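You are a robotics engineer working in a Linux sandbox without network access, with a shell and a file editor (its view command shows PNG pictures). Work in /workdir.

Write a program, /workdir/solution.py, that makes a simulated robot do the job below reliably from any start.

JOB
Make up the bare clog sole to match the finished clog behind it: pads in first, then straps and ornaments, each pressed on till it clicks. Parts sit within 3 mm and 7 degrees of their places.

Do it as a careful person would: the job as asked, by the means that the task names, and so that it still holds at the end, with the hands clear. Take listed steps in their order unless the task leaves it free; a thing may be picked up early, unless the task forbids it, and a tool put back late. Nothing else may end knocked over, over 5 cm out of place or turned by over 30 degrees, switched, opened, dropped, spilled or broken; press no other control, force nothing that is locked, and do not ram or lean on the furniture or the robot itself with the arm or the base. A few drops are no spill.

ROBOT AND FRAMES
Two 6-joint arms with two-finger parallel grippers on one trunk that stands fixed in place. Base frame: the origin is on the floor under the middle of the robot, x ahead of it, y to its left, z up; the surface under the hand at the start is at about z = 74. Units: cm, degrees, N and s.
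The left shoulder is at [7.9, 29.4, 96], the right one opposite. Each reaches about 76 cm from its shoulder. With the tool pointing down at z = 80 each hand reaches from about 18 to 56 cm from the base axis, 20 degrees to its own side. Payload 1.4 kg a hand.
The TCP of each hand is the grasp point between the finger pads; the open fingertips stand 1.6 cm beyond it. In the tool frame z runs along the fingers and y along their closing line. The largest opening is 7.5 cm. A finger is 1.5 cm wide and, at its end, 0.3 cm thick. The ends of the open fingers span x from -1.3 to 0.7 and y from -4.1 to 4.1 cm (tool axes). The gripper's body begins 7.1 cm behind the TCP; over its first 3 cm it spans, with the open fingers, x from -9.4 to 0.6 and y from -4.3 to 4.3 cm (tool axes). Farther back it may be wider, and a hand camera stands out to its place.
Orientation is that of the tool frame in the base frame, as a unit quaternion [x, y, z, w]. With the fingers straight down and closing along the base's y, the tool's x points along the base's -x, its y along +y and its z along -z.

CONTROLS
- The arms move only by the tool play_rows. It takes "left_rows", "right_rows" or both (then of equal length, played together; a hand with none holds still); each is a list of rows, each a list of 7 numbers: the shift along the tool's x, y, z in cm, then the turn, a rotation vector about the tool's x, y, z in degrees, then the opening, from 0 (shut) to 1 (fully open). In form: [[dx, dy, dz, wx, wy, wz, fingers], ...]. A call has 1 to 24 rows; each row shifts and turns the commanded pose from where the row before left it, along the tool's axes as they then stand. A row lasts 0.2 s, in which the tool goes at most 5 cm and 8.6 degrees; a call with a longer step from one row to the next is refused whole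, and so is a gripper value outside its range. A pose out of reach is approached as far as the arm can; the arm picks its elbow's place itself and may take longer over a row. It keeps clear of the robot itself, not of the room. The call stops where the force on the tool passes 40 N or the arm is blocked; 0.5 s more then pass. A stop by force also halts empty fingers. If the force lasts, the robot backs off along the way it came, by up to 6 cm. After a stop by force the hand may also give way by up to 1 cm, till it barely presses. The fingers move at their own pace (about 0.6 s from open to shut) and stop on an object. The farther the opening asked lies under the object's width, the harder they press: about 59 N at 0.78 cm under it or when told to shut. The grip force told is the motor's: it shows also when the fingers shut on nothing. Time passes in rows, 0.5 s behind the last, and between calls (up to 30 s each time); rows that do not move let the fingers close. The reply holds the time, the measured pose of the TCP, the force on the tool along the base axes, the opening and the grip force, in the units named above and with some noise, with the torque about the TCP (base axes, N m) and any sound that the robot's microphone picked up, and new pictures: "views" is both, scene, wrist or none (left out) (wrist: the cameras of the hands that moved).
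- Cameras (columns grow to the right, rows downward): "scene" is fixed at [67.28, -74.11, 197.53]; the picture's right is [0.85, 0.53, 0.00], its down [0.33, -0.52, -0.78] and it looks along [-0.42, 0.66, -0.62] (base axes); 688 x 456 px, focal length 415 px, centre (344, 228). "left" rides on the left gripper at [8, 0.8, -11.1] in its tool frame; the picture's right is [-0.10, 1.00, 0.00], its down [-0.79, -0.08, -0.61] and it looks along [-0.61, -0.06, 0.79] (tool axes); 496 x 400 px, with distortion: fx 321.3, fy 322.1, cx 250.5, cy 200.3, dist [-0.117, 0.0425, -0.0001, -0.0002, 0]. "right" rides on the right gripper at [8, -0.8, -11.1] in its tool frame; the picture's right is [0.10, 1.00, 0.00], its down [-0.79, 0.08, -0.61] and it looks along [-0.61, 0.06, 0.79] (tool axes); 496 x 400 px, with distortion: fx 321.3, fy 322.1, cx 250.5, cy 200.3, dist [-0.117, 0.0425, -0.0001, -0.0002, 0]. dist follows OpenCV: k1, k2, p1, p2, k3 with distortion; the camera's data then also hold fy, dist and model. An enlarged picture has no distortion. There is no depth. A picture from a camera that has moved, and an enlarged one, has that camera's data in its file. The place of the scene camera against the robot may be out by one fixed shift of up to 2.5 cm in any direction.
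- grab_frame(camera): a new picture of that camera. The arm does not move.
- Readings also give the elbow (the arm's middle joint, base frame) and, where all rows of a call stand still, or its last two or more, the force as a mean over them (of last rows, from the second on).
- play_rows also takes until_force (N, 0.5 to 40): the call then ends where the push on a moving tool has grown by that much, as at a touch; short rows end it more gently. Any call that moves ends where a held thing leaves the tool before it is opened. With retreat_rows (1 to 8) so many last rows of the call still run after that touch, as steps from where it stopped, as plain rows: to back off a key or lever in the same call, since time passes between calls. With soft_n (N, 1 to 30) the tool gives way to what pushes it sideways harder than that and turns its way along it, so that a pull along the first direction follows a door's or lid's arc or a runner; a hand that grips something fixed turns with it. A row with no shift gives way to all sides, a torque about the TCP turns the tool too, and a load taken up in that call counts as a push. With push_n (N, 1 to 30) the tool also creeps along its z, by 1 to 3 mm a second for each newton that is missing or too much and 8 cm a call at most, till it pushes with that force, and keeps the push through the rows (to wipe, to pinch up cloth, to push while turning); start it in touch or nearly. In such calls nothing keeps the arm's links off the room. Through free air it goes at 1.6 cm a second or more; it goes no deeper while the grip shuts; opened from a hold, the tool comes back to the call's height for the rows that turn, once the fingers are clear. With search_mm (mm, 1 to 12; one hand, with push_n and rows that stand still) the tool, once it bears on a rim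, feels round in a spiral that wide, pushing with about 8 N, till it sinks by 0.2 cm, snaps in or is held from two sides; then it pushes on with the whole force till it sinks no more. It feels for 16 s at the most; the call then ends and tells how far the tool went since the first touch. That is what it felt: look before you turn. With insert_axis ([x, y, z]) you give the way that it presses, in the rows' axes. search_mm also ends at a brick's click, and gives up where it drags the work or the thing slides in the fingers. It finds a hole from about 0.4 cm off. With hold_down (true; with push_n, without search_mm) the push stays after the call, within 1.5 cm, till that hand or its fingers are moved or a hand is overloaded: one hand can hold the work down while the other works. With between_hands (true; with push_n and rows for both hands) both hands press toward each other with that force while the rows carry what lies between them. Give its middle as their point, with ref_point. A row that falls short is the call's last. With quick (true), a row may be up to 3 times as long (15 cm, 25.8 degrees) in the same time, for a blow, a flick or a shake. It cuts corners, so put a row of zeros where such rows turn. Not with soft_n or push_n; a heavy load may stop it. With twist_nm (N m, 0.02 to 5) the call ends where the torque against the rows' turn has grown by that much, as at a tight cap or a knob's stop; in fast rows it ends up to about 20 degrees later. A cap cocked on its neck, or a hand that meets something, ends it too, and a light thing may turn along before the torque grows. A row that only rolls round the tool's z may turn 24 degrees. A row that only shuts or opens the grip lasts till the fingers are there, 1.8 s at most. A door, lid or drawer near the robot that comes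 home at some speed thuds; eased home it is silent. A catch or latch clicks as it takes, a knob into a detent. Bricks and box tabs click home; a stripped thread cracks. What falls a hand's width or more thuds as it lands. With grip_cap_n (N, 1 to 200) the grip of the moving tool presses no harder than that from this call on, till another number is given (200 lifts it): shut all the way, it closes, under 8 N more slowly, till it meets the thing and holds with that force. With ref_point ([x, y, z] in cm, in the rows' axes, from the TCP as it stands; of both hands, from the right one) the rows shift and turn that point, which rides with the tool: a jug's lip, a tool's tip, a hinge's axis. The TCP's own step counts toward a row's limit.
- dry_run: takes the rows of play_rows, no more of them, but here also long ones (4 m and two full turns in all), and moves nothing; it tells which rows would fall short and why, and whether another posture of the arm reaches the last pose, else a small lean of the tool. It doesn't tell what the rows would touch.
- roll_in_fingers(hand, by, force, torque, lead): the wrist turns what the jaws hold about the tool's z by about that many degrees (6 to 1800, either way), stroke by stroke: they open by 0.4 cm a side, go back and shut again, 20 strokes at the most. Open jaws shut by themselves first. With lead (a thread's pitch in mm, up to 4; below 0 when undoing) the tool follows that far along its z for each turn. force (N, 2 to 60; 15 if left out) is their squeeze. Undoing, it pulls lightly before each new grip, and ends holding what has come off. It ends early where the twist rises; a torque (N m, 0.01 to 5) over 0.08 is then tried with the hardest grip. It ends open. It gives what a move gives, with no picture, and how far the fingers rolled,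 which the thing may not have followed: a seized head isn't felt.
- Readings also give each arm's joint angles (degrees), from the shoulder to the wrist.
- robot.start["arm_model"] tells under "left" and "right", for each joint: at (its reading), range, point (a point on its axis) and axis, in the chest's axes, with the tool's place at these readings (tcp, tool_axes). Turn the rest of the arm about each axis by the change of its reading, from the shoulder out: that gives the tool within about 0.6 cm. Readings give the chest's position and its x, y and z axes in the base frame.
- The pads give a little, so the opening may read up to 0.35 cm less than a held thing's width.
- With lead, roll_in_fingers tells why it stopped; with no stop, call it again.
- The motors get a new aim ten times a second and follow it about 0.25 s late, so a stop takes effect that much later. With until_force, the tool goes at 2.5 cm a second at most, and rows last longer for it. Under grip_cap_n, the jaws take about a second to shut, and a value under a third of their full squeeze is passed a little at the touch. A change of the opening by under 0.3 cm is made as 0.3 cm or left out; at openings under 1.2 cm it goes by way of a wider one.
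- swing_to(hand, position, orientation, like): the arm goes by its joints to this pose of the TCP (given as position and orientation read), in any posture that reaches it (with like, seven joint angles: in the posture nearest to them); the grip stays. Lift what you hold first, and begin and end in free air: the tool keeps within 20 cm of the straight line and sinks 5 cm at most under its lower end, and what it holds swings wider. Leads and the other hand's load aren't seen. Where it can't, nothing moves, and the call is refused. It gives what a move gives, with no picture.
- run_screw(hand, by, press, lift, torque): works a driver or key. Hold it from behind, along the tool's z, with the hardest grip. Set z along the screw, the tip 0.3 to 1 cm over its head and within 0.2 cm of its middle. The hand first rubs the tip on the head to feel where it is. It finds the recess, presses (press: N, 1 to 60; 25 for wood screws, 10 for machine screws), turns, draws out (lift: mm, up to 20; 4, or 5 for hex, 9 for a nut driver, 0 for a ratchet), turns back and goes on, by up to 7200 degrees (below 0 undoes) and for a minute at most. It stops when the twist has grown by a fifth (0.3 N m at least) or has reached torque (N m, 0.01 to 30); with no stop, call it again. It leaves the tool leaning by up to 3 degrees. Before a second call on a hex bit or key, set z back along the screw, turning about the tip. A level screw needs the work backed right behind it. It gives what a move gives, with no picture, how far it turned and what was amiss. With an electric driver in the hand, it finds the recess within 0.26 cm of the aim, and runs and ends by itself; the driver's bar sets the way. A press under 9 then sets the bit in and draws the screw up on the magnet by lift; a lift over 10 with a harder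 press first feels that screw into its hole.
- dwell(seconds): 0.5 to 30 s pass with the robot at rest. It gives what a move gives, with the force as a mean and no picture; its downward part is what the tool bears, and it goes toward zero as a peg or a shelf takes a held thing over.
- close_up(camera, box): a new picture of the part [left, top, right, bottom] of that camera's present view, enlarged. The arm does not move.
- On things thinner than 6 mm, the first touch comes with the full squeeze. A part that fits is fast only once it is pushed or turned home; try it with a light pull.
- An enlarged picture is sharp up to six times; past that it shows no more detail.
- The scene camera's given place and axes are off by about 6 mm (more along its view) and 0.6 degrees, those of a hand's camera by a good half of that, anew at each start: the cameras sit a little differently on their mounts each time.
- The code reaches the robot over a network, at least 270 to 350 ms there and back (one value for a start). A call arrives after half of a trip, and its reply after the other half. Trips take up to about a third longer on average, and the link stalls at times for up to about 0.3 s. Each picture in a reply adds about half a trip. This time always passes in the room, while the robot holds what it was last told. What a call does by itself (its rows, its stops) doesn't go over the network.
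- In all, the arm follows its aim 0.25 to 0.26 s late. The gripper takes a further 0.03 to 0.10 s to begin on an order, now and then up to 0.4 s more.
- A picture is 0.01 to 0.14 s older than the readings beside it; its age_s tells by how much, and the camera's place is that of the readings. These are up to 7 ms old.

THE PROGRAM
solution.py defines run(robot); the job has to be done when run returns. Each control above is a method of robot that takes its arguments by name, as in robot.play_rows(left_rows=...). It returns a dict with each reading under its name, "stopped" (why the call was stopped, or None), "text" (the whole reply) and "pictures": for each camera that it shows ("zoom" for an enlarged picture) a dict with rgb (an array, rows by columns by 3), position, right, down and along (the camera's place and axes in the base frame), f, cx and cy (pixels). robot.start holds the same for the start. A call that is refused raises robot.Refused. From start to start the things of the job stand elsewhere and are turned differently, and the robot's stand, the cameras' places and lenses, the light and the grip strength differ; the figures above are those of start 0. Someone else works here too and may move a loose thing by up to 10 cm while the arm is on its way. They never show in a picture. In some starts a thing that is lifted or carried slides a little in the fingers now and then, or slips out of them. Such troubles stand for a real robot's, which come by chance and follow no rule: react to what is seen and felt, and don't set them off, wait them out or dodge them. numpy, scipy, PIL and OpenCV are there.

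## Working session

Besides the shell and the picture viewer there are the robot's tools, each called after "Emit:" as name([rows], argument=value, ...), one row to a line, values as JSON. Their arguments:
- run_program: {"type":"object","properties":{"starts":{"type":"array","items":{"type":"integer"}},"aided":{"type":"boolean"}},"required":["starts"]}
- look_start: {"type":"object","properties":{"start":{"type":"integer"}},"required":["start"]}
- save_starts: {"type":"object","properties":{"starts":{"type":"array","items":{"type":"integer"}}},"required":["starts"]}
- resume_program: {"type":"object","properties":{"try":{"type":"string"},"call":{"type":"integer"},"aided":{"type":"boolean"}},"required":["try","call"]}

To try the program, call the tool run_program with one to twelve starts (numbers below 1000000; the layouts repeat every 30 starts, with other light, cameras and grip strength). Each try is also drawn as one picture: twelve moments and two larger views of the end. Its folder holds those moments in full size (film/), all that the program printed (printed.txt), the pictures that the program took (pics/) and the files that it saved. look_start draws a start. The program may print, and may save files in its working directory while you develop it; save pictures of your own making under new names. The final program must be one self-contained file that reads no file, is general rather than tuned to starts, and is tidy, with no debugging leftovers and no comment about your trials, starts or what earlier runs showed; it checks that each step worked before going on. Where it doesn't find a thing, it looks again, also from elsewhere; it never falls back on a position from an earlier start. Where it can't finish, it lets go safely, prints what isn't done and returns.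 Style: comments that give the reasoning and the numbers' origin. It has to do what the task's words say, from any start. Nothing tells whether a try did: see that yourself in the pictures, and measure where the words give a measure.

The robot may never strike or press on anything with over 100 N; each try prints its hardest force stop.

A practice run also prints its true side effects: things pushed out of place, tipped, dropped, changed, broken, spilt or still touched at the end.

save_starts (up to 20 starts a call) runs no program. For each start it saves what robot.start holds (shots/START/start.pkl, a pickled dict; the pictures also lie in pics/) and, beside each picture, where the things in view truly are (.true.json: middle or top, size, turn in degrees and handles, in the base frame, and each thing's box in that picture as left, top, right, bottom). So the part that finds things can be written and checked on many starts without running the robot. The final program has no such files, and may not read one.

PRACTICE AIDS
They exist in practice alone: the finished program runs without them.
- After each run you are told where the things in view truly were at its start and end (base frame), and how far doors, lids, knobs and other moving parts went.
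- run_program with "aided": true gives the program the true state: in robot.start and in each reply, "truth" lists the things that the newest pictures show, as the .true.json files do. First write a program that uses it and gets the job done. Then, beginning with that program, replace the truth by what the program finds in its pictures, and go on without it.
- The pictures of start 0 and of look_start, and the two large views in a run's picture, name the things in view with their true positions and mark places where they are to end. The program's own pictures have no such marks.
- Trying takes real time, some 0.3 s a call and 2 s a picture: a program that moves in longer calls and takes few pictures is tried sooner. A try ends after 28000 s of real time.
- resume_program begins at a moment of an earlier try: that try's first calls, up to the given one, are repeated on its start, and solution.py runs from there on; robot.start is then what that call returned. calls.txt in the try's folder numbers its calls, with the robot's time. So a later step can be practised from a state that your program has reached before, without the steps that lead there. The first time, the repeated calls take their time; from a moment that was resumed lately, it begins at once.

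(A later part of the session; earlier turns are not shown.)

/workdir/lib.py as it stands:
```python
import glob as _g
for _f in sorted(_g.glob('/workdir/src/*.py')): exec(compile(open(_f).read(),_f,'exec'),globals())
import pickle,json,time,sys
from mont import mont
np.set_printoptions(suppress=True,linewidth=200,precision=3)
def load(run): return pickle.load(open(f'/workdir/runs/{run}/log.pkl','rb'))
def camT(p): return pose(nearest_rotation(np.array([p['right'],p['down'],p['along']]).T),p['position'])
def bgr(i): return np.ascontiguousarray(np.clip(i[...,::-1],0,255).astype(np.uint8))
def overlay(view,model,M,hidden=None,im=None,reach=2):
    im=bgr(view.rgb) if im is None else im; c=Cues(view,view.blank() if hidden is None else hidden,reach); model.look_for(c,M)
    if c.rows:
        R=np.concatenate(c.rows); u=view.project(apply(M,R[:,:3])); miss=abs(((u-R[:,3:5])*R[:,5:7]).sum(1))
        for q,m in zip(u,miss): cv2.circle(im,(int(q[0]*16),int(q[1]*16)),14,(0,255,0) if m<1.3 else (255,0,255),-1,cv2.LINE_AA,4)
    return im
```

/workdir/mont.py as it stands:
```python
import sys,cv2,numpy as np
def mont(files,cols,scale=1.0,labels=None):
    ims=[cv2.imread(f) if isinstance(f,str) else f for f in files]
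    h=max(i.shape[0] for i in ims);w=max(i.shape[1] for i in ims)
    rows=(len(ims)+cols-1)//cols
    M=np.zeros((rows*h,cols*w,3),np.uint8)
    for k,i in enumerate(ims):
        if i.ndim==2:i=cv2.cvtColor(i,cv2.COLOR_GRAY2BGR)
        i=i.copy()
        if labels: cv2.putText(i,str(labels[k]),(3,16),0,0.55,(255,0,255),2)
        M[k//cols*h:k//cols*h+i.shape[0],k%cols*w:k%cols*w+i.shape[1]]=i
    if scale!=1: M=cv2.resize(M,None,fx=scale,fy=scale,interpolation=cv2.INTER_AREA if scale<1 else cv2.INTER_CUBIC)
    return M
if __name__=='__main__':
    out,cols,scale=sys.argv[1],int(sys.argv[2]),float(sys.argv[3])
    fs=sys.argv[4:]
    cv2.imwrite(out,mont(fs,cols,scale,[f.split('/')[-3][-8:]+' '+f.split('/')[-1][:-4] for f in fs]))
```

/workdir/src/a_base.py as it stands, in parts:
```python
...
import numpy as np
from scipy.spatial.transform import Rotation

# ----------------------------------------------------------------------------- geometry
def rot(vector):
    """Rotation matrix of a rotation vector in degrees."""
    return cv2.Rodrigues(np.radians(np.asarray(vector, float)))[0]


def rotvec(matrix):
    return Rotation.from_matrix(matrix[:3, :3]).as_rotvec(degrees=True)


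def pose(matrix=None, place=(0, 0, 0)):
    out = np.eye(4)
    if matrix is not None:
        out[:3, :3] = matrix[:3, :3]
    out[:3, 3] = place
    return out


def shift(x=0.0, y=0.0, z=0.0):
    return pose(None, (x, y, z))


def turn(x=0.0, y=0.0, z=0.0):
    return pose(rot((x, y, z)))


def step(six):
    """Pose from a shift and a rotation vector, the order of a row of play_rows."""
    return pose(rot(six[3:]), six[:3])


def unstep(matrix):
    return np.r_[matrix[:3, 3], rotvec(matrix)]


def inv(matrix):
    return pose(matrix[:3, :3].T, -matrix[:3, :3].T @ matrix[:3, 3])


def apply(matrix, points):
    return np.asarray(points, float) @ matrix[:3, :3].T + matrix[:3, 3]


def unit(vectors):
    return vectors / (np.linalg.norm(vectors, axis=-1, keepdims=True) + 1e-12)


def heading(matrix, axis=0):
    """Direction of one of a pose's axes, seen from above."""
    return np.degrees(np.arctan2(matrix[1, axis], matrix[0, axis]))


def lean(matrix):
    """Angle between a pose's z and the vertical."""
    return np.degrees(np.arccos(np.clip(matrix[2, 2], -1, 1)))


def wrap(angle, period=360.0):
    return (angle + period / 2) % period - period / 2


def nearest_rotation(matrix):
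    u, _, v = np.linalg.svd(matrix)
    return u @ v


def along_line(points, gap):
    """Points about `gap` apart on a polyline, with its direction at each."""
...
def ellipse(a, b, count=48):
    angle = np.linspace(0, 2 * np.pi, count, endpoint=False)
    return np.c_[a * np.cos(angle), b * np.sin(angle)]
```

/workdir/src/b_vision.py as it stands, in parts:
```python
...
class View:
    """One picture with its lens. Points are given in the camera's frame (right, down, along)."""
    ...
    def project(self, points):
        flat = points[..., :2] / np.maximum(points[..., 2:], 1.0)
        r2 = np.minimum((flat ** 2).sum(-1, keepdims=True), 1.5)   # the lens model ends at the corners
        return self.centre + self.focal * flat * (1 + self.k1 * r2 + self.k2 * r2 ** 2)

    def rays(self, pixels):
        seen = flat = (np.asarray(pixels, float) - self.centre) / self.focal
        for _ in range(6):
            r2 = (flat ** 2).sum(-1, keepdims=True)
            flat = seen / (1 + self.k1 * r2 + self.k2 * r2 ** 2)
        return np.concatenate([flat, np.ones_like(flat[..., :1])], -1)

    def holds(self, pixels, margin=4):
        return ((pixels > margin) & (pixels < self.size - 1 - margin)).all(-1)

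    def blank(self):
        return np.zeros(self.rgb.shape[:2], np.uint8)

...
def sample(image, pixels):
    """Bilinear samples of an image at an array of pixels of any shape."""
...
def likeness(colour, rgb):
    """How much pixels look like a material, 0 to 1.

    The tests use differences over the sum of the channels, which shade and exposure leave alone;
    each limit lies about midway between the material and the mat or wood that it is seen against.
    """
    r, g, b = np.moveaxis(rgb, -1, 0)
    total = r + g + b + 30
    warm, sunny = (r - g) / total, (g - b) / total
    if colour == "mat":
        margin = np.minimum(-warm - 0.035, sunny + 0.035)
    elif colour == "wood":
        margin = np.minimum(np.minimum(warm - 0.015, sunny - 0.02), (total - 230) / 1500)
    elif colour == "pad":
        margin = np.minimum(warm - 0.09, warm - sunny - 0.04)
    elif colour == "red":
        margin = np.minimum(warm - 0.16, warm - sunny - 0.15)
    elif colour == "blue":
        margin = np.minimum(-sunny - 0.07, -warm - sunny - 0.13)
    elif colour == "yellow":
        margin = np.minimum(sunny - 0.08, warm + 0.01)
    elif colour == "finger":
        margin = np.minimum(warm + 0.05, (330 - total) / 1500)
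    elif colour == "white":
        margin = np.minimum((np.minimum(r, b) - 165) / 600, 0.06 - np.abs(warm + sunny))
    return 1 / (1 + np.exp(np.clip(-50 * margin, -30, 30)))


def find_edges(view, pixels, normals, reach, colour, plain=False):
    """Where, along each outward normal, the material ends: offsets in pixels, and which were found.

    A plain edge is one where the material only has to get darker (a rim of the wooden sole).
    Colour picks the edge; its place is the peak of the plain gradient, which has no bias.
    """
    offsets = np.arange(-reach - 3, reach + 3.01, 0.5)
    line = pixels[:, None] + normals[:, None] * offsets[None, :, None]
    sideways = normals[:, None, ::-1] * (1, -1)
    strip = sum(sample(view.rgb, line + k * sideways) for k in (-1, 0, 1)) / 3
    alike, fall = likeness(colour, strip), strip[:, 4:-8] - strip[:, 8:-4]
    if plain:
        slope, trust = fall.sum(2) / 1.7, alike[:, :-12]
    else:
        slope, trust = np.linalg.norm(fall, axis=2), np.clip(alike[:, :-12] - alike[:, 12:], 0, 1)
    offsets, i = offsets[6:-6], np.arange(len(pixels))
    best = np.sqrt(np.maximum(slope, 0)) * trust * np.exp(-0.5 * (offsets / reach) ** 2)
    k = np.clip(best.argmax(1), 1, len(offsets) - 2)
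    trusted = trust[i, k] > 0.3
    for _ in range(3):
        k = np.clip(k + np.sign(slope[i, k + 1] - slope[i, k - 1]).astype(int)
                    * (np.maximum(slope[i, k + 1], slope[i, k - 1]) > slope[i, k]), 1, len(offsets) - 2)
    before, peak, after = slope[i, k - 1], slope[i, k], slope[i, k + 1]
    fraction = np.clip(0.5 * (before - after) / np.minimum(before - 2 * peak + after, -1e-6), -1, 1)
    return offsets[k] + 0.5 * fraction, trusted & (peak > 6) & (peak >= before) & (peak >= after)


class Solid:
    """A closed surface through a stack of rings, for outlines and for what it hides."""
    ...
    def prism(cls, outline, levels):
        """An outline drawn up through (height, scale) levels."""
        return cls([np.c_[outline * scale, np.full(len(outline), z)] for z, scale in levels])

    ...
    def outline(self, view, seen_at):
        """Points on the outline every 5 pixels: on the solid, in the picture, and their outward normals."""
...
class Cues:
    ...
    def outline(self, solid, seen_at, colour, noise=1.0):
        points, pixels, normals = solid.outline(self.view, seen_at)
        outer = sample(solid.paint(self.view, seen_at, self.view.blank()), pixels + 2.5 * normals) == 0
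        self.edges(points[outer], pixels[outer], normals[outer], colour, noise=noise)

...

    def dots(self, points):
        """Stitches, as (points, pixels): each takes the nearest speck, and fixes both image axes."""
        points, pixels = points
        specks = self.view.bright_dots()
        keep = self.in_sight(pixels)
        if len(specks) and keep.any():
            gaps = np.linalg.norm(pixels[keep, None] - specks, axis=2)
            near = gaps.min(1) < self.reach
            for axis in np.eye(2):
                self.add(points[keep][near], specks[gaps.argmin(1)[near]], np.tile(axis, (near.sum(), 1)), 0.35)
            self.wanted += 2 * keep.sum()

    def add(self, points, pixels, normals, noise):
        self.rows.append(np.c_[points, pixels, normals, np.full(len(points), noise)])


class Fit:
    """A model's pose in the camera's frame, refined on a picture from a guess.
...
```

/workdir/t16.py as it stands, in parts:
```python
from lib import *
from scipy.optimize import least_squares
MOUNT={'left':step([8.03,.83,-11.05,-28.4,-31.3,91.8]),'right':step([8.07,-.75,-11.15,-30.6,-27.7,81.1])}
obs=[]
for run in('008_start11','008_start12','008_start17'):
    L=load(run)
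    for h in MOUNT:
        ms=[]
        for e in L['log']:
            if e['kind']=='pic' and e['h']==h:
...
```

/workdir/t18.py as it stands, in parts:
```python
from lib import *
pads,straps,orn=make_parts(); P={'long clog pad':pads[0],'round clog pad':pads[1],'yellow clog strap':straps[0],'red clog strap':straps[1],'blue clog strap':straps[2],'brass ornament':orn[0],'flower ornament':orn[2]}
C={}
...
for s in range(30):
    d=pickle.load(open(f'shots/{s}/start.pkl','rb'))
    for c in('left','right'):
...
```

View /workdir/v/a.png

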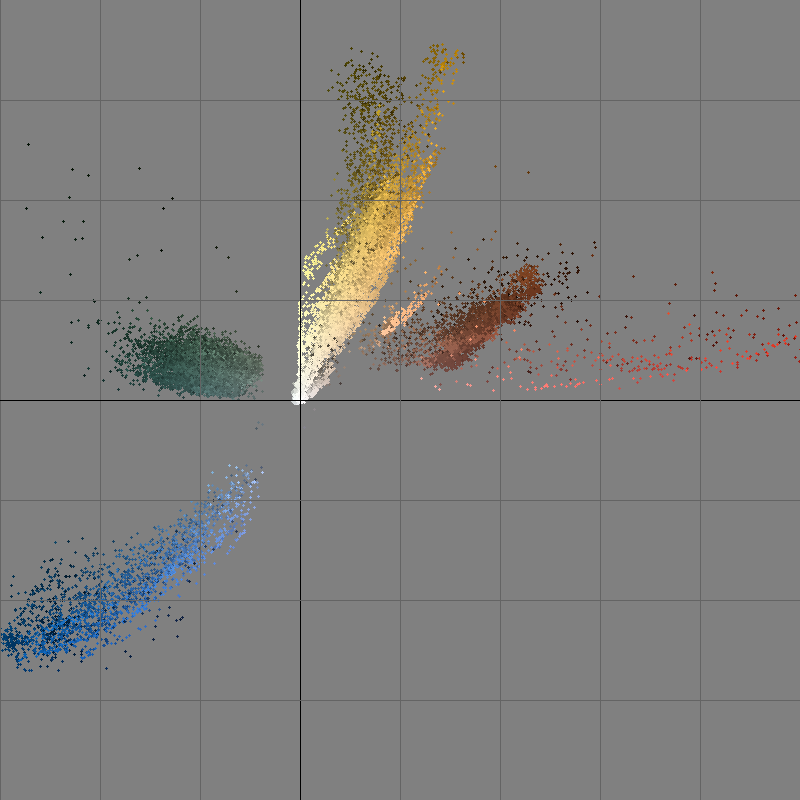

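```bash
cd /workdir; python3 - <<'E'
s=open('src/b_vision.py').read()
a=s.index('    elif colour == "pad":'); b=s.index('    return 1 / (1 + np.exp(np.clip(-50')
s=s[:a]+'''    elif colour == "pad":
        margin = np.minimum(np.minimum(warm - sunny - 0.05, 0.16 + 2 * sunny - warm), (520 - total) / 1500)
    elif colour == "red":
        margin = warm - 2 * np.abs(sunny) - 0.12
    elif colour == "blue":
        margin = np.minimum(-sunny - 0.07, -warm - sunny - 0.13)
    elif colour == "yellow":
        margin = np.minimum(np.minimum(sunny - warm - 0.01, warm + 0.025), sunny - 0.035)
    elif colour == "white":
        margin = np.minimum((np.minimum(r, b) - 135) / 900, 0.075 - np.abs(warm) - np.abs(sunny))
    else:       # the dark grey fingers
        margin = np.minimum(warm + 0.05, (330 - total) / 1500)
'''+s[b:]
s=s.replace("np.linalg.norm(fall, axis=2), np.clip(alike[:, :-12] - alike[:, 12:], 0, 1)","np.linalg.norm(fall, axis=2), alike[:, :-12] * (1 - 0.6 * alike[:, 12:])")
s=s.replace("trusted = trust[i, k] > 0.3","trusted = trust[i, k] > 0.25")
open('src/b_vision.py','w').write(s)
E
cat > src/d_arm.py <<'E'
# ----------------------------------------------------------------------------- the arms

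FULL_OPENING = 7.5
TIP = 1.6                          # the fingertips stand this far beyond the TCP
JOINTS = [0, 1, 3, 4, 5, 6]        # the third of the seven listed joints never moves
# Measured by pressing on the bench and by slow sweeps to and fro: a joint's stiffness (N m per
# degree), how far its command must lead before it moves, and its backlash behind the reading.
STIFFNESS = np.radians([80, 80, 80, 10, 10, 10])
FRICTION = np.array([0.27, 0.68, 0.42, 0.38, 0.5, 0.4])
BACKLASH = np.array([0.14, 0.03, 0.01, 0.04, 0.09, 0.06])
DOWN = turn(y=180)                 # the tool pointing down, its camera towards the robot


class Fingers:
    """The two fingers, in the tool's frame."""

    # Height, front, back and thickness of a finger's sections, from its outline in the hand camera.
    SECTIONS = ((TIP, 0.6, -0.8, 0.24), (-1.23, 0.62, -2.66, 0.74), (-6.0, 0.63, -5.77, 2.7))

    def __init__(self, gap):
        inner = gap / 2 + 0.025
        self.solids = [Solid([[(front, side * inner, z), (front, side * (inner + thick), z),
                               (back, side * (inner + min(thick, 0.3)), z), (back, side * inner, z)]
                              for z, front, back, thick in self.SECTIONS]) for side in (-1, 1)]
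        box = np.array([(1, 1), (-1, 1), (-1, -1), (1, -1)]) * (5.2, max(inner + 3.3, 4.8)) + (-4.3, 0)
        self.body = Solid.prism(box, [(-9, 1), (-5.5, 1)])
        # Balls (x, y, z, radius) that cover the fingers, the gripper's body and the camera on its stalk.
        balls = []
        for z in (1.3, 0.6, -0.3, -1.3, -2.8, -4.4, -6.0):
            back, thick = np.interp(-z, [-TIP, 1.23, 6], [-0.8, -3.0, -8.0]), np.interp(-z, [-TIP, 1.23, 6], [.5, .8, 2.7])
            balls += [(x, side * (inner + thick / 2), z, thick / 2)
                      for side in (-1, 1) for x in np.linspace(back + thick / 2, 0.6 - thick / 2, 3)]
        balls += [(x, y, -8.6, 1.6) for x in (-7.8, -4.4, -1) for y in (-2.9, 0, 2.9)]
        balls += [(-4.4, 0, z, 4.0) for z in (-12, -16, -20)]
        self.balls = np.array(balls + [(8.7, 0, -12, 2.3), (5.5, 0, -13.5, 1.5), (2, 0, -14, 1.5)])

    def look_for(self, cues, seen_at):
        others = cues.hidden
        cues.hidden = cv2.dilate(self.body.paint(cues.view, seen_at, cues.view.blank()), np.ones((41, 41)))
        for solid in self.solids:
            cues.outline(solid, seen_at, "finger")
        cues.hidden = others

    def paint(self, view, seen_at, mask):
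        for solid in self.solids + [self.body]:
            solid.paint(view, seen_at, mask)
        return mask


class Shot:
    """A hand camera's picture together with the state of the arm that took it."""

    def __init__(self, arm, picture):
        self.arm, self.view = arm, View(picture)
        self.joints, self.fingers = arm.q + arm.trail, Fingers(max(arm.gap, 0.0))

    @property
    def camera(self):
        return self.arm.chain(self.joints + self.arm.offsets)[0] @ self.arm.mount

    def hidden(self, others=(), margin=3):
        """Mask of what the hand covers, and of what other things (thing, pose in the base frame) cover."""
        mask, to_camera = self.fingers.paint(self.view, inv(self.arm.mount), self.view.blank()), inv(self.camera)
        for thing, place in others:
            if apply(to_camera, place[:3, 3])[2] > 6:
                thing.paint(self.view, to_camera @ place, mask)
        return cv2.dilate(mask, np.ones((2 * margin + 1,) * 2))


class Arm:
    """One arm. It is steered by its joint angles, since its errors (offsets, friction, give) lie there.

    `q` are the angles as read and `aim` as commanded. Poses are true ones: they include the joint
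    offsets and the camera's mount that calibration finds.
    """

    def __init__(self, robot, side):
        self.robot, self.side = robot, side
        start = robot.start
        model = start["arm_model"][side]
        chest = pose(np.transpose(start["chest axes"]), start["chest position"])
        self.zero, self.range = np.array(model["at"])[JOINTS], np.array(model["range"])[JOINTS]
        self.points = apply(chest, np.array(model["point"])[JOINTS])
        self.axes = unit(np.array(model["axis"])[JOINTS] @ chest[:3, :3].T)
        self.flange = chest @ pose(nearest_rotation(np.transpose(model["tool_axes"])), model["tcp"])
        self.offsets, self.trail, self.bias = np.zeros(6), np.zeros(6), np.zeros(6)
        self.q = self.aim = self.zero
        self.opening = FULL_OPENING
        self.read(start)
        self.aim = self.q
        picture = start["pictures"][side]
        axes = nearest_rotation(np.transpose([picture["right"], picture["down"], picture["along"]]))
        self.given_mount = self.mount = inv(self.chain(self.q)[0]) @ pose(axes, picture["position"])

    def chain(self, angles):
        """The tool's pose, and its shift and turn (base axes) for a degree of each joint."""
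        matrix, place, points, axes = np.eye(3), np.zeros(3), [], []
        for point, axis, angle in zip(self.points, self.axes, angles - self.zero):
            points.append(matrix @ point + place)
            axes.append(matrix @ axis)
            matrix = matrix @ rot(axis * angle)
            place = points[-1] - matrix @ point
        tool = pose(matrix, place) @ self.flange
        return tool, np.c_[np.radians(np.cross(axes, tool[:3, 3] - points)), axes].T

    def tool(self, q=None):
        return self.chain(self.offsets + (self.q + self.trail if q is None else q))[0]

    def solve(self, goal, near=None, margin=4.0):
        """Readings at which the tool has this pose; None if that is within `margin` degrees of a joint's end."""
        if near is None:
            out = goal[:3, 3] - self.points[0]
            bearing = np.degrees(np.arctan2(out[1], out[0]))
            near = (bearing * self.axes[0, 2], 35, 80, 55, 90, wrap(heading(goal, 1) - 90 - bearing))
        angles, weights = near + self.offsets, np.array([1, 1, 1, 0.3, 0.3, 0.3])
        for _ in range(14):
            tool, rates = self.chain(angles)
            miss, rates = difference(goal, tool) * weights, rates * weights[:, None]
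            if np.linalg.norm(miss) < 0.002:
                q = angles - self.offsets
                # Near its full stretch the elbow can't steer the tool any more.
                inside = (q > self.range[:, 0] + margin).all() and (q < self.range[:, 1] - margin).all()
                return q if inside and q[2] > 16 + 2.5 * margin else None
            change = np.linalg.solve(rates.T @ rates + 1e-5 * np.eye(6), rates.T @ miss)
            angles = angles + change * min(1, 25 / np.abs(change).max())
        return None

    def read(self, reply):
        """Take in a reply. Joint angles and the tool's pose are both rounded, so they are merged."""
        side = self.side
        q = np.array(reply[side + "_joint angles"])[JOINTS]
        told = pose(Rotation.from_quat(reply[side + "_orientation"]).as_matrix(), reply[side + "_position"])
        tool, rates = self.chain(q)
        weights = 0.05 / np.array([0.012, 0.012, 0.012, 0.06, 0.06, 0.06])
        rates, miss = rates * weights[:, None], difference(told, tool) * weights
        q = q + np.linalg.solve(rates.T @ rates + np.eye(6), rates.T @ miss)
        self.trail = np.clip(self.trail - (q - self.q), -BACKLASH, BACKLASH)
        self.q, self.gap = q, reply[side + "_grip_width"]
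        self.force = np.array(reply[side + "_wrist_force"])

    def play(self, aims, opening=None, **options):
        """Command these joint angles, a row each. Returns the replies' text."""
        self.opening = self.opening if opening is None else float(np.clip(opening, 0, FULL_OPENING))
        text, aims = "", list(aims)
        while aims:
            rows, last = [], self.aim
            while aims and len(rows) < 24:
                share = 1.0
                while True:      # a row may go 5 cm and 8.6 degrees
                    aim = last + share * (aims[0] - last)
                    row = unstep(inv(self.chain(last)[0]) @ self.chain(aim)[0])
                    if np.linalg.norm(row[:3]) < 4.8 and np.linalg.norm(row[3:]) < 8.4:
                        break
                    share *= 0.7
                if share == 1.0:
                    aims.pop(0)
                rows.append([*map(float, row), self.opening / FULL_OPENING])
                last = aim
            reply = self.robot.play_rows(**{self.side + "_rows": rows}, **options)
            self.aim = last
            self.read(reply)
            text += reply["text"]
            self.stopped = reply["stopped"] or "short" in reply["text"]
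            if self.stopped:     # the robot has then put its command where the tool is
                self.aim, self.bias = self.q, np.zeros(6)
                break
        return text

    def follow(self, path, opening=None, learn=True):
        """Go through these readings, each command leading by the joint's friction."""
        before, lead, aims = self.q, self.aim - self.q - self.bias, []
        for q in path:
            lead = np.clip(lead + FRICTION * (q - before) / 0.08, -FRICTION, FRICTION)
            aims.append(q - self.trail_at(q) + self.bias + lead)
            before = q
        start = self.q
        text = self.play(aims, opening)
        if learn and not self.stopped:
            # A joint that has moved shows where the middle of its dead band lies in this posture.
            moved = (np.abs(self.q - start) > 0.25) & (np.abs(lead) == FRICTION)
            self.bias = self.bias + 0.6 * moved * np.clip(self.aim - self.q - lead - self.bias, -1.5, 1.5)
        return text

    def trail_at(self, q):
        return np.clip(self.trail - (q - self.q - self.trail) / 2, -BACKLASH, BACKLASH)

    def line(self, goal, pace):
        """Readings along the straight way to a pose, `pace` cm apart; None if a part of it is out of reach."""
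        here, q, path = self.tool(), self.q, []
        way = unstep(inv(here) @ goal)
        count = int(np.ceil(max(np.linalg.norm(way[:3]) / pace, np.linalg.norm(way[3:]) / (3 * pace), 1)))
        for i in range(count):
            q = self.solve(here @ step(way * (i + 1) / count), q, margin=1.0)
            if q is None:
                return None
            path.append(q)
        return path

    def glide(self, goal, pace=1.0, opening=None, learn=True):
        path = self.line(goal, pace)
        if path is None:
            raise Setback("a straight move is out of reach")
        return self.follow(path, opening, learn)

    def settle(self, goal, within, pace=1.0):
        """Glide to a pose and correct till the TCP is so near; every move ends up to a millimetre off."""
        for _ in range(5):
            self.glide(goal, pace)
            if np.linalg.norm(self.tool()[:3, 3] - goal[:3, 3]) < within:
                break

    def push_lead(self, point, force):
        """How far the commands must lead for the tool to bear on a point with just this force."""
        tool, rates = self.chain(self.q + self.offsets)
        moment = np.cross(point - tool[:3, 3], force) / 100
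        return (np.degrees(rates[:3]).T @ force / 100 + rates[3:].T @ moment) / STIFFNESS

    def set_fingers(self, opening):
        self.play([self.aim], opening)

    def shoot(self):
        return Shot(self, self.robot.grab_frame(camera=self.side)["pictures"][self.side])

    def zoom(self, shot, point, width):
        """An enlarged picture, `width` cm across, around a point that `shot` shows."""
        seen = apply(inv(shot.camera), point)
        size = shot.view.size * np.clip(width * shot.view.focal[0] / seen[2] / shot.view.size[0], 0.2, 1)
        corner = np.clip(shot.view.project(seen) - size / 2, 0, shot.view.size - size)
        box = [int(k) for k in (*corner, *(corner + size))]
        return Shot(self, self.robot.close_up(camera=self.side, box=box)["pictures"]["zoom"])


def calibrate(arms, sightings, finger_fits):
    """Fit each arm's six joint offsets and its camera's mount; returns the sole's pose and the worst miss.

    Every sighting (shot, fit) shows the same level sole of known height. The spreads are those of the
    robot's description: offsets of some degrees, a camera some millimetres and half a degree off.
    """
    spread = np.r_[[2.0] * 6, [0.35] * 3, [0.4] * 3]
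    noise = np.array([0.05, 0.05, 0.05, 0.17, 0.17, 0.12])
    first = sightings[-1][0].camera @ sightings[-1][1].pose

    def misses(x):
        for arm, values in zip(arms, x[3:].reshape(-1, 12) * spread):
            arm.offsets, arm.mount = values[:6], arm.given_mount @ step(values[6:])
        sole = shift(x[0], x[1], BENCH_Z + SOLE_HEIGHT) @ turn(z=x[2])
        out = [unstep(inv(sole) @ shot.camera @ fit.pose) / noise for shot, fit in sightings]
        # The fingers' outline ties the camera to the fingertips much better than it tells a turn.
        out += [unstep(shift(z=-TIP) @ arm.mount @ fit.pose @ shift(z=TIP)) / (0.015, 0.015, 0.015, 0.5, 0.5, 0.3)
                for arm, fit in finger_fits]
        return np.concatenate(out + [x[3:]])

    result = least_squares(misses, np.r_[first[:2, 3], heading(first), np.zeros(12 * len(arms))],
                           loss="soft_l1", f_scale=2.0, max_nfev=25)
    left = misses(result.x)[:6 * len(sightings)].reshape(-1, 6) * noise
    x, y, yaw = result.x[:3]
    return shift(x, y, BENCH_Z + SOLE_HEIGHT) @ turn(z=yaw), np.linalg.norm(left[:, :3], axis=1).max()


E
python3 - <<'E'
s=open('/workdir/src/a_base.py').read()
s=s.replace("from scipy.spatial.transform import Rotation\n","""from scipy.optimize import least_squares
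from scipy.spatial.transform import Rotation


class Setback(Exception):
    \"\"\"A step didn't work out; the part is looked for afresh and tried again.\"\"\"

""")
s=s.replace('''def apply(matrix''','''def difference(goal, now):
    """Shift and turn, in the base axes, that take one pose to another."""
    return np.r_[goal[:3, 3] - now[:3, 3], rotvec(goal[:3, :3] @ now[:3, :3].T)]


def apply(matrix''')
open('/workdir/src/a_base.py','w').write(s)
E
grep -h "short" -r runs/*/printed.txt | head -3; python3 - <<'E'
import pickle,glob
seen=set()
for f in glob.glob('/workdir/runs/*/log.pkl'):
    for e in pickle.load(open(f,'rb'))['log']:
        for l in e['r']['text'].split('\n'):
            k=l[:22]
            if not l.startswith(('left_','right_','time','chest')) and k not in seen: seen.add(k); print(l[:400])
E
```

```text
left hand would fall short: row 1 (row 1: joint 4 at its end (1 is at the shoulder); short by 10.4 cm and 0.0 degrees; no clear posture reaches the last pose from here; it does with the tool turned by [0.0, -30.0, 0.0] degrees about the base axes)
right joints allow a turn about the tool's z of: [150.0, -100.0]
left joints allow a turn about the tool's z of: [130.0, -110.0]
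left hand out of reach, approached as far as the arm can: row 1 (row 1: joint 6 at its end (1 is at the shoulder); short by 0.2 cm and 5.0 degrees)Traceback (most recent call last):
  File "<stdin>", line 4, in <module>
TypeError: list indices must be integers or slices, not str
```

```bash
cd /workdir; df -h . | tail -1; du -sh runs; ls runs/009_start16 runs/009_start16/pics | head -30; python3 - <<'E'
s=open('/workdir/src/d_arm.py').read()
s=s.replace('''# degree), how far its command must lead before it moves, and its backlash behind the reading.
STIFFNESS = np.radians([80, 80, 80, 10, 10, 10])
FRICTION = np.array([0.27, 0.68, 0.42, 0.38, 0.5, 0.4])
BACKLASH = np.array([0.14, 0.03, 0.01, 0.04, 0.09, 0.06])
''','''# degree), its backlash behind the reading, and how far its command must lead before it moves.
STIFFNESS = np.radians([80, 80, 80, 10, 10, 10])
BACKLASH = np.array([0.14, 0.03, 0.01, 0.04, 0.09, 0.06])
DEAD_BAND = np.array([0.27, 0.68, 0.42, 0.38, 0.5, 0.4]) + BACKLASH
''')
s=s.replace("self.joints, self.fingers = arm.q + arm.trail,","self.joints, self.fingers = arm.q,")
s=s.replace("self.offsets, self.trail, self.bias = np.zeros(6), np.zeros(6), np.zeros(6)","self.offsets, self.bias = np.zeros(6), np.zeros(6)")
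s=s.replace("(self.q + self.trail if q is None else q)","(self.q if q is None else q)")
s=s.replace('''        self.trail = np.clip(self.trail - (q - self.q), -BACKLASH, BACKLASH)
        self.q, self.gap = q, reply[side + "_grip_width"]
''','''        self.q = np.clip(self.q, q - BACKLASH, q + BACKLASH)
        self.gap = reply[side + "_grip_width"]
''')
a=s.index("    def follow("); b=s.index("    def line(")
s=s[:a]+'''    def follow(self, path, opening=None, learn=True):
        """Go through these angles, each command leading by the joint's dead band."""
        start, lead, aims = self.q, (self.aim - self.q - self.bias) / DEAD_BAND, []
        for before, q in zip([start] + path, path):
            lead = np.clip(np.clip(lead, -1, 1) + (q - before) / 0.06, -1, 1)
            aims.append(q + self.bias + lead * DEAD_BAND)
        text = self.play(aims, opening)
        if learn and not self.stopped:
            # A joint that has moved shows where the middle of its dead band lies in this posture.
            moved = (np.abs(self.q - start) > 0.2) & (np.abs(lead) == 1)
            self.bias = self.bias + 0.6 * moved * np.clip(path[-1] - self.q, -1.5, 1.5)
        return text

'''+s[b:]
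s=s.replace('reply["stopped"] or "short" in reply["text"]','reply["stopped"] or "out of reach" in reply["text"]')
open('/workdir/src/d_arm.py','w').write(s)
E
```

```text
/dev/vda        252G  1.8G   80G   3% /
355M	runs
runs/009_start16:
calls.txt
film
film.png
log.pkl
pics
printed.txt
solution.py

runs/009_start16/pics:
000_left.json
000_left.png
000_right.json
000_right.png
000_scene.json
000_scene.png
003_left.json
003_left.png
004_zoom.json
004_zoom.png
010_right.json
010_right.png
011_zoom.json
011_zoom.png
014_right.json
014_right.png
016_zoom.json
016_zoom.png
019_right.json
019_right.png
```

```bash
cd /workdir; cat > src/c_models.py <<'E'
# ----------------------------------------------------------------------------- the clog
# All sizes were measured by fitting these same models to close-ups taken from several sides.

BENCH_Z = 74.0
SOLE_HEIGHT = 3.4
RISER = (28.0, 12.5, 4.0)          # the block that the finished clog stands on
PLAY = 0.05                        # between a part and the wall of its slot or recess
# The sole's frame lies in its flat top, x towards the toe.
SOLE_OUTLINE = np.array([
    (12.68, 0.26), (12.58, 1.45), (12.27, 2.17), (11.71, 2.75), (10.44, 3.56), (9.06, 4.15), (7.7, 4.47),
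    (4.93, 4.84), (3.64, 4.68), (1.89, 4.31), (-1.39, 3.42), (-3.0, 3.03), (-5.34, 3.04), (-6.94, 2.97),
    (-8.53, 2.83), (-10.45, 2.31), (-11.28, 1.94), (-12.01, 1.41), (-12.33, 0.79), (-12.43, -0.1),
    (-12.34, -0.99), (-11.96, -1.68), (-11.33, -2.16), (-9.78, -2.83), (-8.74, -3.16), (-7.46, -3.36),
    (-6.17, -3.49), (-2.97, -3.65), (-0.24, -4.23), (1.63, -4.57), (3.31, -4.81), (5.0, -4.9),
    (7.54, -4.34), (8.97, -3.91), (10.58, -3.1), (11.79, -2.21), (12.24, -1.68), (12.58, -0.97)])
LYING = shift(z=1.0) @ turn(y=90)  # a strap on its side, its crown towards x


def level_rim(outline, z, gap, hole=False):
    """Points along a closed anticlockwise outline, and at each the direction away from the material."""
    points, ahead = along_line(np.vstack([outline, outline[:1]]), gap)
    outward = ahead[:, ::-1] * ((-1, 1) if hole else (1, -1))
    return np.c_[points, np.full(len(points), z)], np.c_[outward, np.zeros(len(points))]


class Part:
    """A loose part. Its frame lies in the middle of its underside, z up."""

    rests = (np.eye(4),)              # the ways in which it can lie on a level surface

    def __init__(self, name, colour, solid, seat, symmetry):
        self.name, self.colour, self.solid = name, colour, solid
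        self.seat = seat              # its place in the sole's frame
        self.symmetry = symmetry      # a turn about z after which it looks the same
        self.height = solid.points[:, 2].max()
        self.boxes = [(solid.points.min(0), solid.points.max(0))]
        self.pose = None              # where it was last seen, in the base frame
        self.seated = False

    def paint(self, view, seen_at, mask):
        return self.solid.paint(view, seen_at, mask)

    def look_for(self, cues, seen_at):
        cues.outline(self.solid, seen_at, self.colour)


class Pad(Part):
    def __init__(self, name, length, width, x, y):
        self.edge = ellipse(length / 2, width / 2)
        self.width, self.depth = width, 0.6
        super().__init__(name, "pad", Solid.prism(self.edge, [(0, 1), (0.8, 1)]), shift(x, y, -self.depth), 180)

    def holes(self):
        return [self.edge + PLAY * unit(self.edge) + self.seat[:2, 3]]


class Strap(Part):
    """A rigid arch, 2 wide (x) and 0.4 thick: two straight legs under half a superellipse."""

    rests = (np.eye(4), LYING)

    def __init__(self, colour, half_span, leg, rise, x, y):
        self.half_span, self.leg, self.rise = half_span, leg, rise
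        self.width, self.depth = 2.0, 1.2
        middle, outward = self.arch(np.linspace(0, 180, 25))
        middle = np.vstack([(half_span, 0), (half_span, 0.12), middle, (-half_span, 0.12), (-half_span, 0)])
        outward = np.vstack([(1, 0), (1, 0), outward, (-1, 0), (-1, 0)])
        section = np.array([(1, .155), (.955, .2), (-.955, .2), (-1, .155),
                            (-1, -.155), (-.955, -.2), (.955, -.2), (1, -.155)])
        taper = np.r_[0.5, np.ones(len(middle) - 2), 0.5]      # the feet are chamfered
        rings = [np.c_[section[:, 0], m + k * section[:, 1:] * o] for m, o, k in zip(middle, outward, taper)]
        super().__init__(colour + " strap", colour, Solid(rings), shift(x, y, -self.depth), 180)
        # The brass stud for an ornament, and its washer.
        self.stud = Solid.prism(ellipse(0.3, 0.3, 12), [(self.height, 2), (self.height + 0.1, 1), (self.height + 0.55, 1)])
        self.boxes[0][1][2] += 0.55
        # Two rows of 25 stitches, 0.75 to either side and evenly spread over the arch's angle.
        middle, outward = self.arch(90 + 7.2 * np.arange(-12, 13))
        self.stitches = np.vstack([np.c_[np.full(25, side), middle + 0.22 * outward] for side in (-0.752, 0.752)])
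        self.stitch_normals = np.tile(np.c_[np.zeros(25), outward], (2, 1))

    def arch(self, angles):
        """Points (y, z) on the arch's middle line, and its outward normals."""
        circle = np.c_[np.cos(np.radians(angles)), np.sin(np.radians(angles))]
        power, radii = 2.2, (self.half_span, self.rise)
        curve = np.sign(circle) * np.abs(circle) ** (2 / power)
        return curve * radii + (0, self.leg), unit(np.sign(curve) * np.abs(curve) ** (power - 1) / radii)

    def holes(self):
        corners = np.array([(1, 1), (-1, 1), (-1, -1), (1, -1)]) * (1 + PLAY, 0.2 + PLAY)
        return [corners + self.seat[:2, 3] + (0, side * self.half_span) for side in (-1, 1)]

    def paint(self, view, seen_at, mask):
        return self.stud.paint(view, seen_at, super().paint(view, seen_at, mask))

    def look_for(self, cues, seen_at):
        others = cues.hidden
        cues.hidden = others | cv2.dilate(self.stud.paint(cues.view, seen_at, cues.view.blank()), np.ones((5, 5)))
        super().look_for(cues, seen_at)
        seen = apply(seen_at, self.stitches)
        # Stitches count once the outline has settled, if they face the camera and show as separate specks.
        if cues.reach <= 4 and cues.view.focal[0] / seen_at[2, 3] > 22:
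            facing = (unit(seen) * (self.stitch_normals @ seen_at[:3, :3].T)).sum(1) < -0.3
            cues.dots(self.stitches[facing], cues.view.project(seen[facing]))
        cues.hidden = others


class Ornament(Part):
    """A button 0.8 high with a low dome on top and a socket for a strap's stud below."""

    def __init__(self, name, colour, edge, symmetry):
        self.edge, self.depth = edge, 0.5
        self.width = np.ptp(edge[:, 1])
        super().__init__(name, colour, Solid.prism(edge, [(0, 1), (0.8, 1)]), None, symmetry)
        self.strap = None


def make_parts():
    """The pads, the straps from the lowest to the highest, and the ornaments."""
    angle = np.linspace(0, 2 * np.pi, 72, endpoint=False)
    petals = ellipse(1, 1, 72) * (1.02 + 0.33 * np.abs(np.sin(3 * angle)))[:, None]
    pads = [Pad("long pad", 6.2, 4.0, 5.343, 0.087), Pad("round pad", 5.0, 4.2, -7.885, -0.212)]
    straps = [Strap("yellow", 2.983, 1.53, 2.14, 8.746, 0.16), Strap("red", 3.995, 1.57, 3.175, 4.944, 0.0),
              Strap("blue", 3.365, 1.68, 4.25, 1.144, -0.22)]
    ornaments = [Ornament("brass ornament", "yellow", ellipse(0.8, 0.8, 32), 30) for _ in range(2)]
    return pads, straps, ornaments + [Ornament("flower ornament", "white", petals, 60)]


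class Sole:
    """A sole with whatever is already seated on it."""

    def __init__(self, parts):
        self.parts = parts
        self.pose = None
        self.solid = Solid.prism(SOLE_OUTLINE, [(-SOLE_HEIGHT, 1), (0, 1)])
        self.boxes = [(np.array([x0, -y, -SOLE_HEIGHT]), np.array([x1, y, 0]))
                      for x0, x1, y in ((-12.5, -1.5, 3.7), (-1.5, 10, 4.9), (10, 12.7, 3.6))]
        self.outline = level_rim(SOLE_OUTLINE, 0, 0.4)
        self.rims = {part: [np.concatenate(k) for k in zip(*(level_rim(h, 0, 0.25, True) for h in part.holes()))]
                     for part in parts if not isinstance(part, Ornament)}

    def put(self, place):
        self.pose = place
        for part in self.parts:
            if part.seated:
                part.pose = place @ part.seat

    def paint(self, view, seen_at, mask):
        return self.solid.paint(view, seen_at, mask)

    def look_for(self, cues, seen_at):
        others = cues.hidden
        covered = cues.view.blank()
        for part in self.parts:
            if part.seated and not isinstance(part, Pad):
                part.paint(cues.view, seen_at @ part.seat, covered)
        cues.hidden = others | cv2.dilate(covered, np.ones((7, 7)))
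        cues.rim(*self.outline, seen_at, "wood", noise=1.5)
        for part, rim in self.rims.items():
            if not part.seated:
                cues.rim(*rim, seen_at, "wood")
        cues.hidden = others


E
python3 - <<'E'
s=open('/workdir/src/b_vision.py').read()
s=s.replace('''    def dots(self, points):
        """Stitches, as (points, pixels): each takes the nearest speck, and fixes both image axes."""
        points, pixels = points
''','''    def dots(self, points, pixels):
        """Stitches: each takes the nearest speck, and fixes both image axes."""
''')
open('/workdir/src/b_vision.py','w').write(s)
E
cat > src/e_find.py <<'E'
# ----------------------------------------------------------------------------- finding things


def spread_of(place, across, up, tip, spin):
    """A Fit's spread, in the thing's own axes, from one along and about the level and the vertical."""
    vertical = np.abs(place[2, :3]) > 0.7
    return np.r_[np.where(vertical, up, across), np.where(vertical, spin, tip)]


def fit_near(thing, shot, place, spread, reaches, others=()):
    """Refine a thing's pose from a guess in the base frame. The fit's `place` is the result there."""
    camera = shot.camera
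    fit = Fit(thing, shot.view, inv(camera) @ place, spread_of(place, *spread), reaches, shot.hidden(others))
    fit.place = camera @ fit.pose
    return fit


def search_sole(sole, shot):
    """Find the bare sole anywhere in a picture: match its shape from above, then fit the best matches."""
    cell, corner, half = 0.5, np.array([0.0, -45.0]), 30
    x, y = np.meshgrid(corner[0] + cell * np.arange(200), corner[1] + cell * np.arange(230))
    points = apply(inv(shot.camera), np.stack([x, y, np.full_like(x, BENCH_Z + SOLE_HEIGHT)], -1))
    pixels = shot.view.project(points)
    seen = (shot.view.holds(pixels, 1) & (np.linalg.norm(points[..., :2], axis=-1) < 1.2 * points[..., 2])
            & (sample(shot.hidden(), pixels) == 0)).astype(np.float32)
    colours = sample(shot.view.rgb, pixels)
    wood, mat = likeness("wood", colours) * seen, likeness("mat", colours) * seen
    inner = np.zeros((2 * half + 1, 2 * half + 1), np.float32)
    cv2.fillPoly(inner, [np.round(SOLE_OUTLINE / cell + half).astype(np.int32)], 1)
    around = cv2.dilate(inner, cv2.getStructuringElement(cv2.MORPH_ELLIPSE, (9, 9))) - inner
    matches = []
    for yaw in range(0, 180, 6):
        spin = cv2.getRotationMatrix2D((half, half), -yaw, 1)
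        inside, ring = (cv2.warpAffine(m, spin, m.shape) for m in (inner, around))
        for flip in (1, -1):     # wood inside and mat around count for it, their opposites against it
            match = (cv2.matchTemplate(2 * wood - seen, inside[::flip, ::flip].copy(), cv2.TM_CCORR)
                     + cv2.matchTemplate(mat - 1.5 * wood, ring[::flip, ::flip].copy(), cv2.TM_CCORR))
            _, value, _, spot = cv2.minMaxLoc(match)
            matches.append((value, yaw + 90 - 90 * flip, corner + cell * (np.array(spot) + half)))
    best, tried = None, []
    for _, yaw, spot in sorted(matches, key=lambda m: -m[0]):
        if len(tried) < 5 and not any(abs(wrap(yaw - a)) < 15 and np.linalg.norm(spot - b) < 4 for a, b in tried):
            tried.append((yaw, spot))
            guess = shift(*spot, BENCH_Z + SOLE_HEIGHT) @ turn(z=yaw)
            fit = fit_near(sole, shot, guess, (3, 1.5, 3, 10), (12, 8, 6, 4, 3, 2))
            if fit.score > 0.75 and fit.count > 80 and (best is None or fit.count > best.count):
                best = fit
                if best.score > 0.9:
                    break
    return best


def patches(shot, colour, others):
    """The connected patches of a colour, each as a mask, leaving out what known things cover."""
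    mask = (likeness(colour, shot.view.rgb) > 0.5).astype(np.uint8)
    mask = cv2.morphologyEx(cv2.morphologyEx(mask, cv2.MORPH_CLOSE, np.ones((3, 3))), cv2.MORPH_OPEN, np.ones((3, 3)))
    count, labels, stats, _ = cv2.connectedComponentsWithStats(mask & (1 - shot.hidden(others, 1)))
    return [labels == i for i in range(1, count) if stats[i, 4] > 40]


def match_patch(part, shot, patch, floor, others=()):
    """The best fit of a part resting at height `floor` to a patch of its colour, or None.

    Every rest and heading is drawn over the patch; the two that cover it best are refined.
    """
    view, camera = shot.view, shot.camera
    to_camera, free = inv(camera), shot.hidden(others, 1) == 0

    def drawn(place):
        return (part.paint(view, to_camera @ place, view.blank()) > 0) & free

    def overlap(mask):
        return (mask & patch).sum() / (mask | patch).sum()

    def ground(mask, z):
        moments = cv2.moments(mask.astype(np.uint8))
        ray = camera[:3, :3] @ view.rays(np.array([moments["m10"], moments["m01"]]) / max(moments["m00"], 1))
        return camera[:3, 3] + ray * (z - camera[2, 3]) / min(ray[2], -0.05)

    guesses = []
    for rest in part.rests:
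        middle = apply(rest, part.solid.points.mean(0))
        spot = ground(patch, floor + middle[2])
        for yaw in range(0, part.symmetry if lean(rest) < 45 else 360, 15):
            place = shift(*spot) @ turn(z=yaw) @ shift(*-middle) @ rest
            mask = drawn(place)
            if not 0.25 < mask.sum() / patch.sum() < 4:
                if yaw == 0 and not 0.1 < mask.sum() / patch.sum() < 10:
                    return None
                continue
            place = shift(*(spot - ground(mask, spot[2]))) @ place
            guesses.append((overlap(drawn(place)), place))
    best = None
    for cover, place in sorted(guesses, key=lambda g: -g[0])[:2]:
        if cover > 0.4:
            fit = fit_near(part, shot, place, (1, 0.15, 0.5, 15), (6, 4, 3, 2), others)
            whole = part.paint(view, fit.pose, view.blank()).sum()
            fit.cover, fit.shown = overlap(drawn(fit.place)), drawn(fit.place).sum() / max(whole, 1)
            fit.merit = fit.score * fit.cover
            if best is None or fit.merit > best.merit:
                best = fit
    return best


E
cat > t19.py <<'E'
from lib import *
class FakeRobot:
    def __init__(s,start): s.start=start
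NAMES={'long pad':'long clog pad','round pad':'round clog pad'}
ims=[]
t0=time.time()
for s in map(int,sys.argv[1:]):
    d=pickle.load(open(f'shots/{s}/start.pkl','rb'))
    for h in('left',):
        arm=Arm(FakeRobot(d),h); shot=Shot(arm,d['pictures'][h]); pads,straps,orn=make_parts(); im=bgr(shot.view.rgb)
        ff=Fit(shot.fingers,shot.view,inv(arm.mount),(.4,.4,.4,.3,.3,.3),(14,10,6,4,3,2)); arm.mount=inv(ff.pose)
        sole=Sole(pads+straps+orn); f=search_sole(sole,shot)
        print(s,'fingers %.2f'%ff.score,ff.count,unstep(inv(arm.given_mount)@arm.mount)[:3],'sole',f and (round(f.score,2),f.count))
        if f: overlay(shot.view,sole,f.pose,shot.hidden(),im)
        for part in straps+pads+orn[1:]:
            for p in patches(shot,part.colour,()):
                f=match_patch(part,shot,p,BENCH_Z)
                if f and f.merit>.3:
                    print('   ',part.name,f.place[:3,3].round(1),'lean %.0f score %.2f cover %.2f shown %.2f'%(lean(f.place),f.score,f.cover,f.shown),f.count)
                    if f.merit>.5: overlay(shot.view,part,f.pose,shot.hidden(),im)
        im[shot.hidden()>0]//=2
        ims.append(im[:300])
cv2.imwrite('v/a.png',mont(ims,3)); print(time.time()-t0)
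E
python3 t19.py 0 1 2 3 4 5
```

```text
0 fingers 0.88 86 [-0.178 -0.11  -0.146] sole (0.99, 369)
    yellow strap [56.5 28.4 74. ] lean 0 score 1.00 cover 0.90 shown 0.73 24
    yellow strap [70.9 21.7 75. ] lean 90 score 0.91 cover 0.76 shown 0.28 10
    red strap [45.8 35.4 74. ] lean 0 score 0.90 cover 0.79 shown 1.00 45
    blue strap [26.8  0.5 74. ] lean 0 score 1.00 cover 0.85 shown 1.00 17
    blue strap [42.1 28.3 74. ] lean 0 score 0.68 cover 0.84 shown 0.99 28
    long pad [45.7 -8.2 73.9] lean 0 score 0.77 cover 0.74 shown 1.00 46
    round pad [45.6 -8.  74. ] lean 0 score 0.78 cover 0.82 shown 1.00 47
    brass ornament [38.9 -6.3 74. ] lean 0 score 0.92 cover 0.90 shown 1.00 46
    brass ornament [42.8  4.7 74. ] lean 0 score 0.66 cover 0.93 shown 1.00 31
    brass ornament [45.2 30.  74. ] lean 0 score 0.89 cover 0.59 shown 1.00 42
    brass ornament [49.1 38.1 74. ] lean 0 score 0.73 cover 0.43 shown 1.00 33
    flower ornament [37.   3.7 74. ] lean 0 score 0.89 cover 0.79 shown 1.00 50
    flower ornament [68.6 11.3 74. ] lean 0 score 0.79 cover 0.70 shown 0.56 15
1 fingers 0.97 106 [-0.426 -0.418  0.411] sole (0.99, 331)
    red strap [48.4 43.9 73.9] lean 0 score 0.94 cover 0.83 shown 1.00 44
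    blue strap [36.8 38.  73.9] lean 0 score 0.93 cover 0.83 shown 1.00 51
    long pad [30.4  4.1 73.9] lean 0 score 0.95 cover 0.89 shown 1.00 57
    long pad [37.2  7.4 74. ] lean 0 score 0.55 cover 0.75 shown 1.00 33
    round pad [30.4  4.  74. ] lean 0 score 0.48 cover 0.86 shown 1.00 29
    round pad [36.9  7.9 73.9] lean 0 score 0.95 cover 0.88 shown 1.00 57
    brass ornament [30.4 18.  74. ] lean 0 score 1.00 cover 0.80 shown 1.00 55
    brass ornament [36.1  0.9 74. ] lean 0 score 0.90 cover 0.88 shown 1.00 44
    brass ornament [40.  40.5 74. ] lean 0 score 0.67 cover 0.47 shown 1.00 33
    flower ornament [41.4  1.4 74. ] lean 0 score 0.54 cover 0.70 shown 1.00 25
2 fingers 0.96 86 [ 0.146  0.303 -0.583] sole (1.0, 270)
    red strap [42.2 42.  74.9] lean 90 score 0.93 cover 0.90 shown 1.00 50
    blue strap [33.5 36.4 74. ] lean 0 score 0.78 cover 0.84 shown 1.00 39
    long pad [41.1 -2.  73.9] lean 0 score 0.98 cover 0.82 shown 1.00 59
    long pad [48.1 -4.2 74. ] lean 0 score 0.53 cover 0.69 shown 1.00 32
    long pad [62.8  9.2 74. ] lean 0 score 0.73 cover 0.79 shown 0.69 19
    round pad [41.2 -2.1 74. ] lean 0 score 0.63 cover 0.84 shown 1.00 38
    round pad [47.7 -3.7 73.9] lean 0 score 0.93 cover 0.77 shown 1.00 56
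    round pad [62.8  9.6 74. ] lean 0 score 0.55 cover 0.75 shown 0.71 17
    brass ornament [35.4 39.6 74. ] lean 0 score 0.58 cover 0.53 shown 1.00 32
    brass ornament [40.7 16.5 74. ] lean 0 score 1.00 cover 0.76 shown 1.00 48
    flower ornament [39.7  6.6 74. ] lean 0 score 0.79 cover 0.78 shown 1.00 44
3 fingers 1.00 86 [-0.257  0.625 -0.636] sole (1.0, 170)
    yellow strap [49.2 58.1 74. ] lean 0 score 0.60 cover 0.55 shown 0.70 18
    red strap [41.3 56.  74. ] lean 0 score 0.64 cover 0.66 shown 1.00 30
    red strap [52.3 44.3 74. ] lean 0 score 0.94 cover 0.85 shown 0.79 30
    blue strap [36.2 24.5 74. ] lean 0 score 0.86 cover 0.82 shown 1.00 44
    brass ornament [23.3 74.3 74. ] lean 0 score 0.68 cover 0.47 shown 1.00 38
    brass ornament [41.3 76.3 74. ] lean 0 score 0.62 cover 0.51 shown 1.00 25
    brass ornament [40.  20.2 74. ] lean 0 score 0.82 cover 0.46 shown 1.00 31
    brass ornament [50.3 81.2 74. ] lean 0 score 0.51 cover 0.62 shown 1.00 18
    flower ornament [22.9 21.  74. ] lean 0 score 0.65 cover 0.58 shown 1.00 28
4 fingers 0.99 96 [-0.105  0.02  -0.176] sole (1.0, 325)
    yellow strap [62.8 58.9 75. ] lean 90 score 0.60 cover 0.62 shown 0.81 15
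    red strap [46.2 44.7 74. ] lean 0 score 0.84 cover 0.77 shown 1.00 38
    blue strap [42.5 37.2 74.9] lean 90 score 0.93 cover 0.80 shown 1.00 54
    long pad [45.9 -0.9 73.9] lean 0 score 0.95 cover 0.81 shown 1.00 57
    long pad [57.7 -4.3 74. ] lean 0 score 0.92 cover 0.82 shown 0.44 23
    round pad [45.9 -1.  74. ] lean 0 score 0.88 cover 0.84 shown 1.00 53
    round pad [57.2 -4.5 74. ] lean 0 score 1.00 cover 0.78 shown 0.54 28
    brass ornament [45.   9.7 74. ] lean 0 score 0.74 cover 0.63 shown 0.61 14
    brass ornament [ 43.  -10.7  74. ] lean 0 score 0.91 cover 0.83 shown 1.00 20
    flower ornament [38.8  3.  74. ] lean 0 score 0.71 cover 0.74 shown 1.00 36
5 fingers 0.97 101 [-0.02   0.016  0.119] sole (1.0, 397)
    yellow strap [36.5 29.6 74.9] lean 90 score 1.00 cover 0.80 shown 1.00 56
    long pad [ 30.7 -16.7  74. ] lean 0 score 0.94 cover 0.90 shown 1.00 34
    long pad [ 40.4 -17.2  74. ] lean 0 score 0.58 cover 0.74 shown 1.00 35
    long pad [65.1 15.6 74. ] lean 0 score 1.00 cover 0.88 shown 0.61 29
    round pad [ 30.9 -16.1  74. ] lean 0 score 0.69 cover 0.87 shown 1.00 29
    round pad [ 40.1 -16.7  73.9] lean 0 score 0.95 cover 0.85 shown 1.00 57
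    round pad [65.1 15.7 74. ] lean 0 score 0.80 cover 0.83 shown 0.62 24
    round pad [66.4  1.  74. ] lean 0 score 0.86 cover 0.61 shown 0.35 19
    flower ornament [52.3  4.2 74. ] lean 0 score 0.64 cover 0.49 shown 1.00 35
5.166861534118652
```

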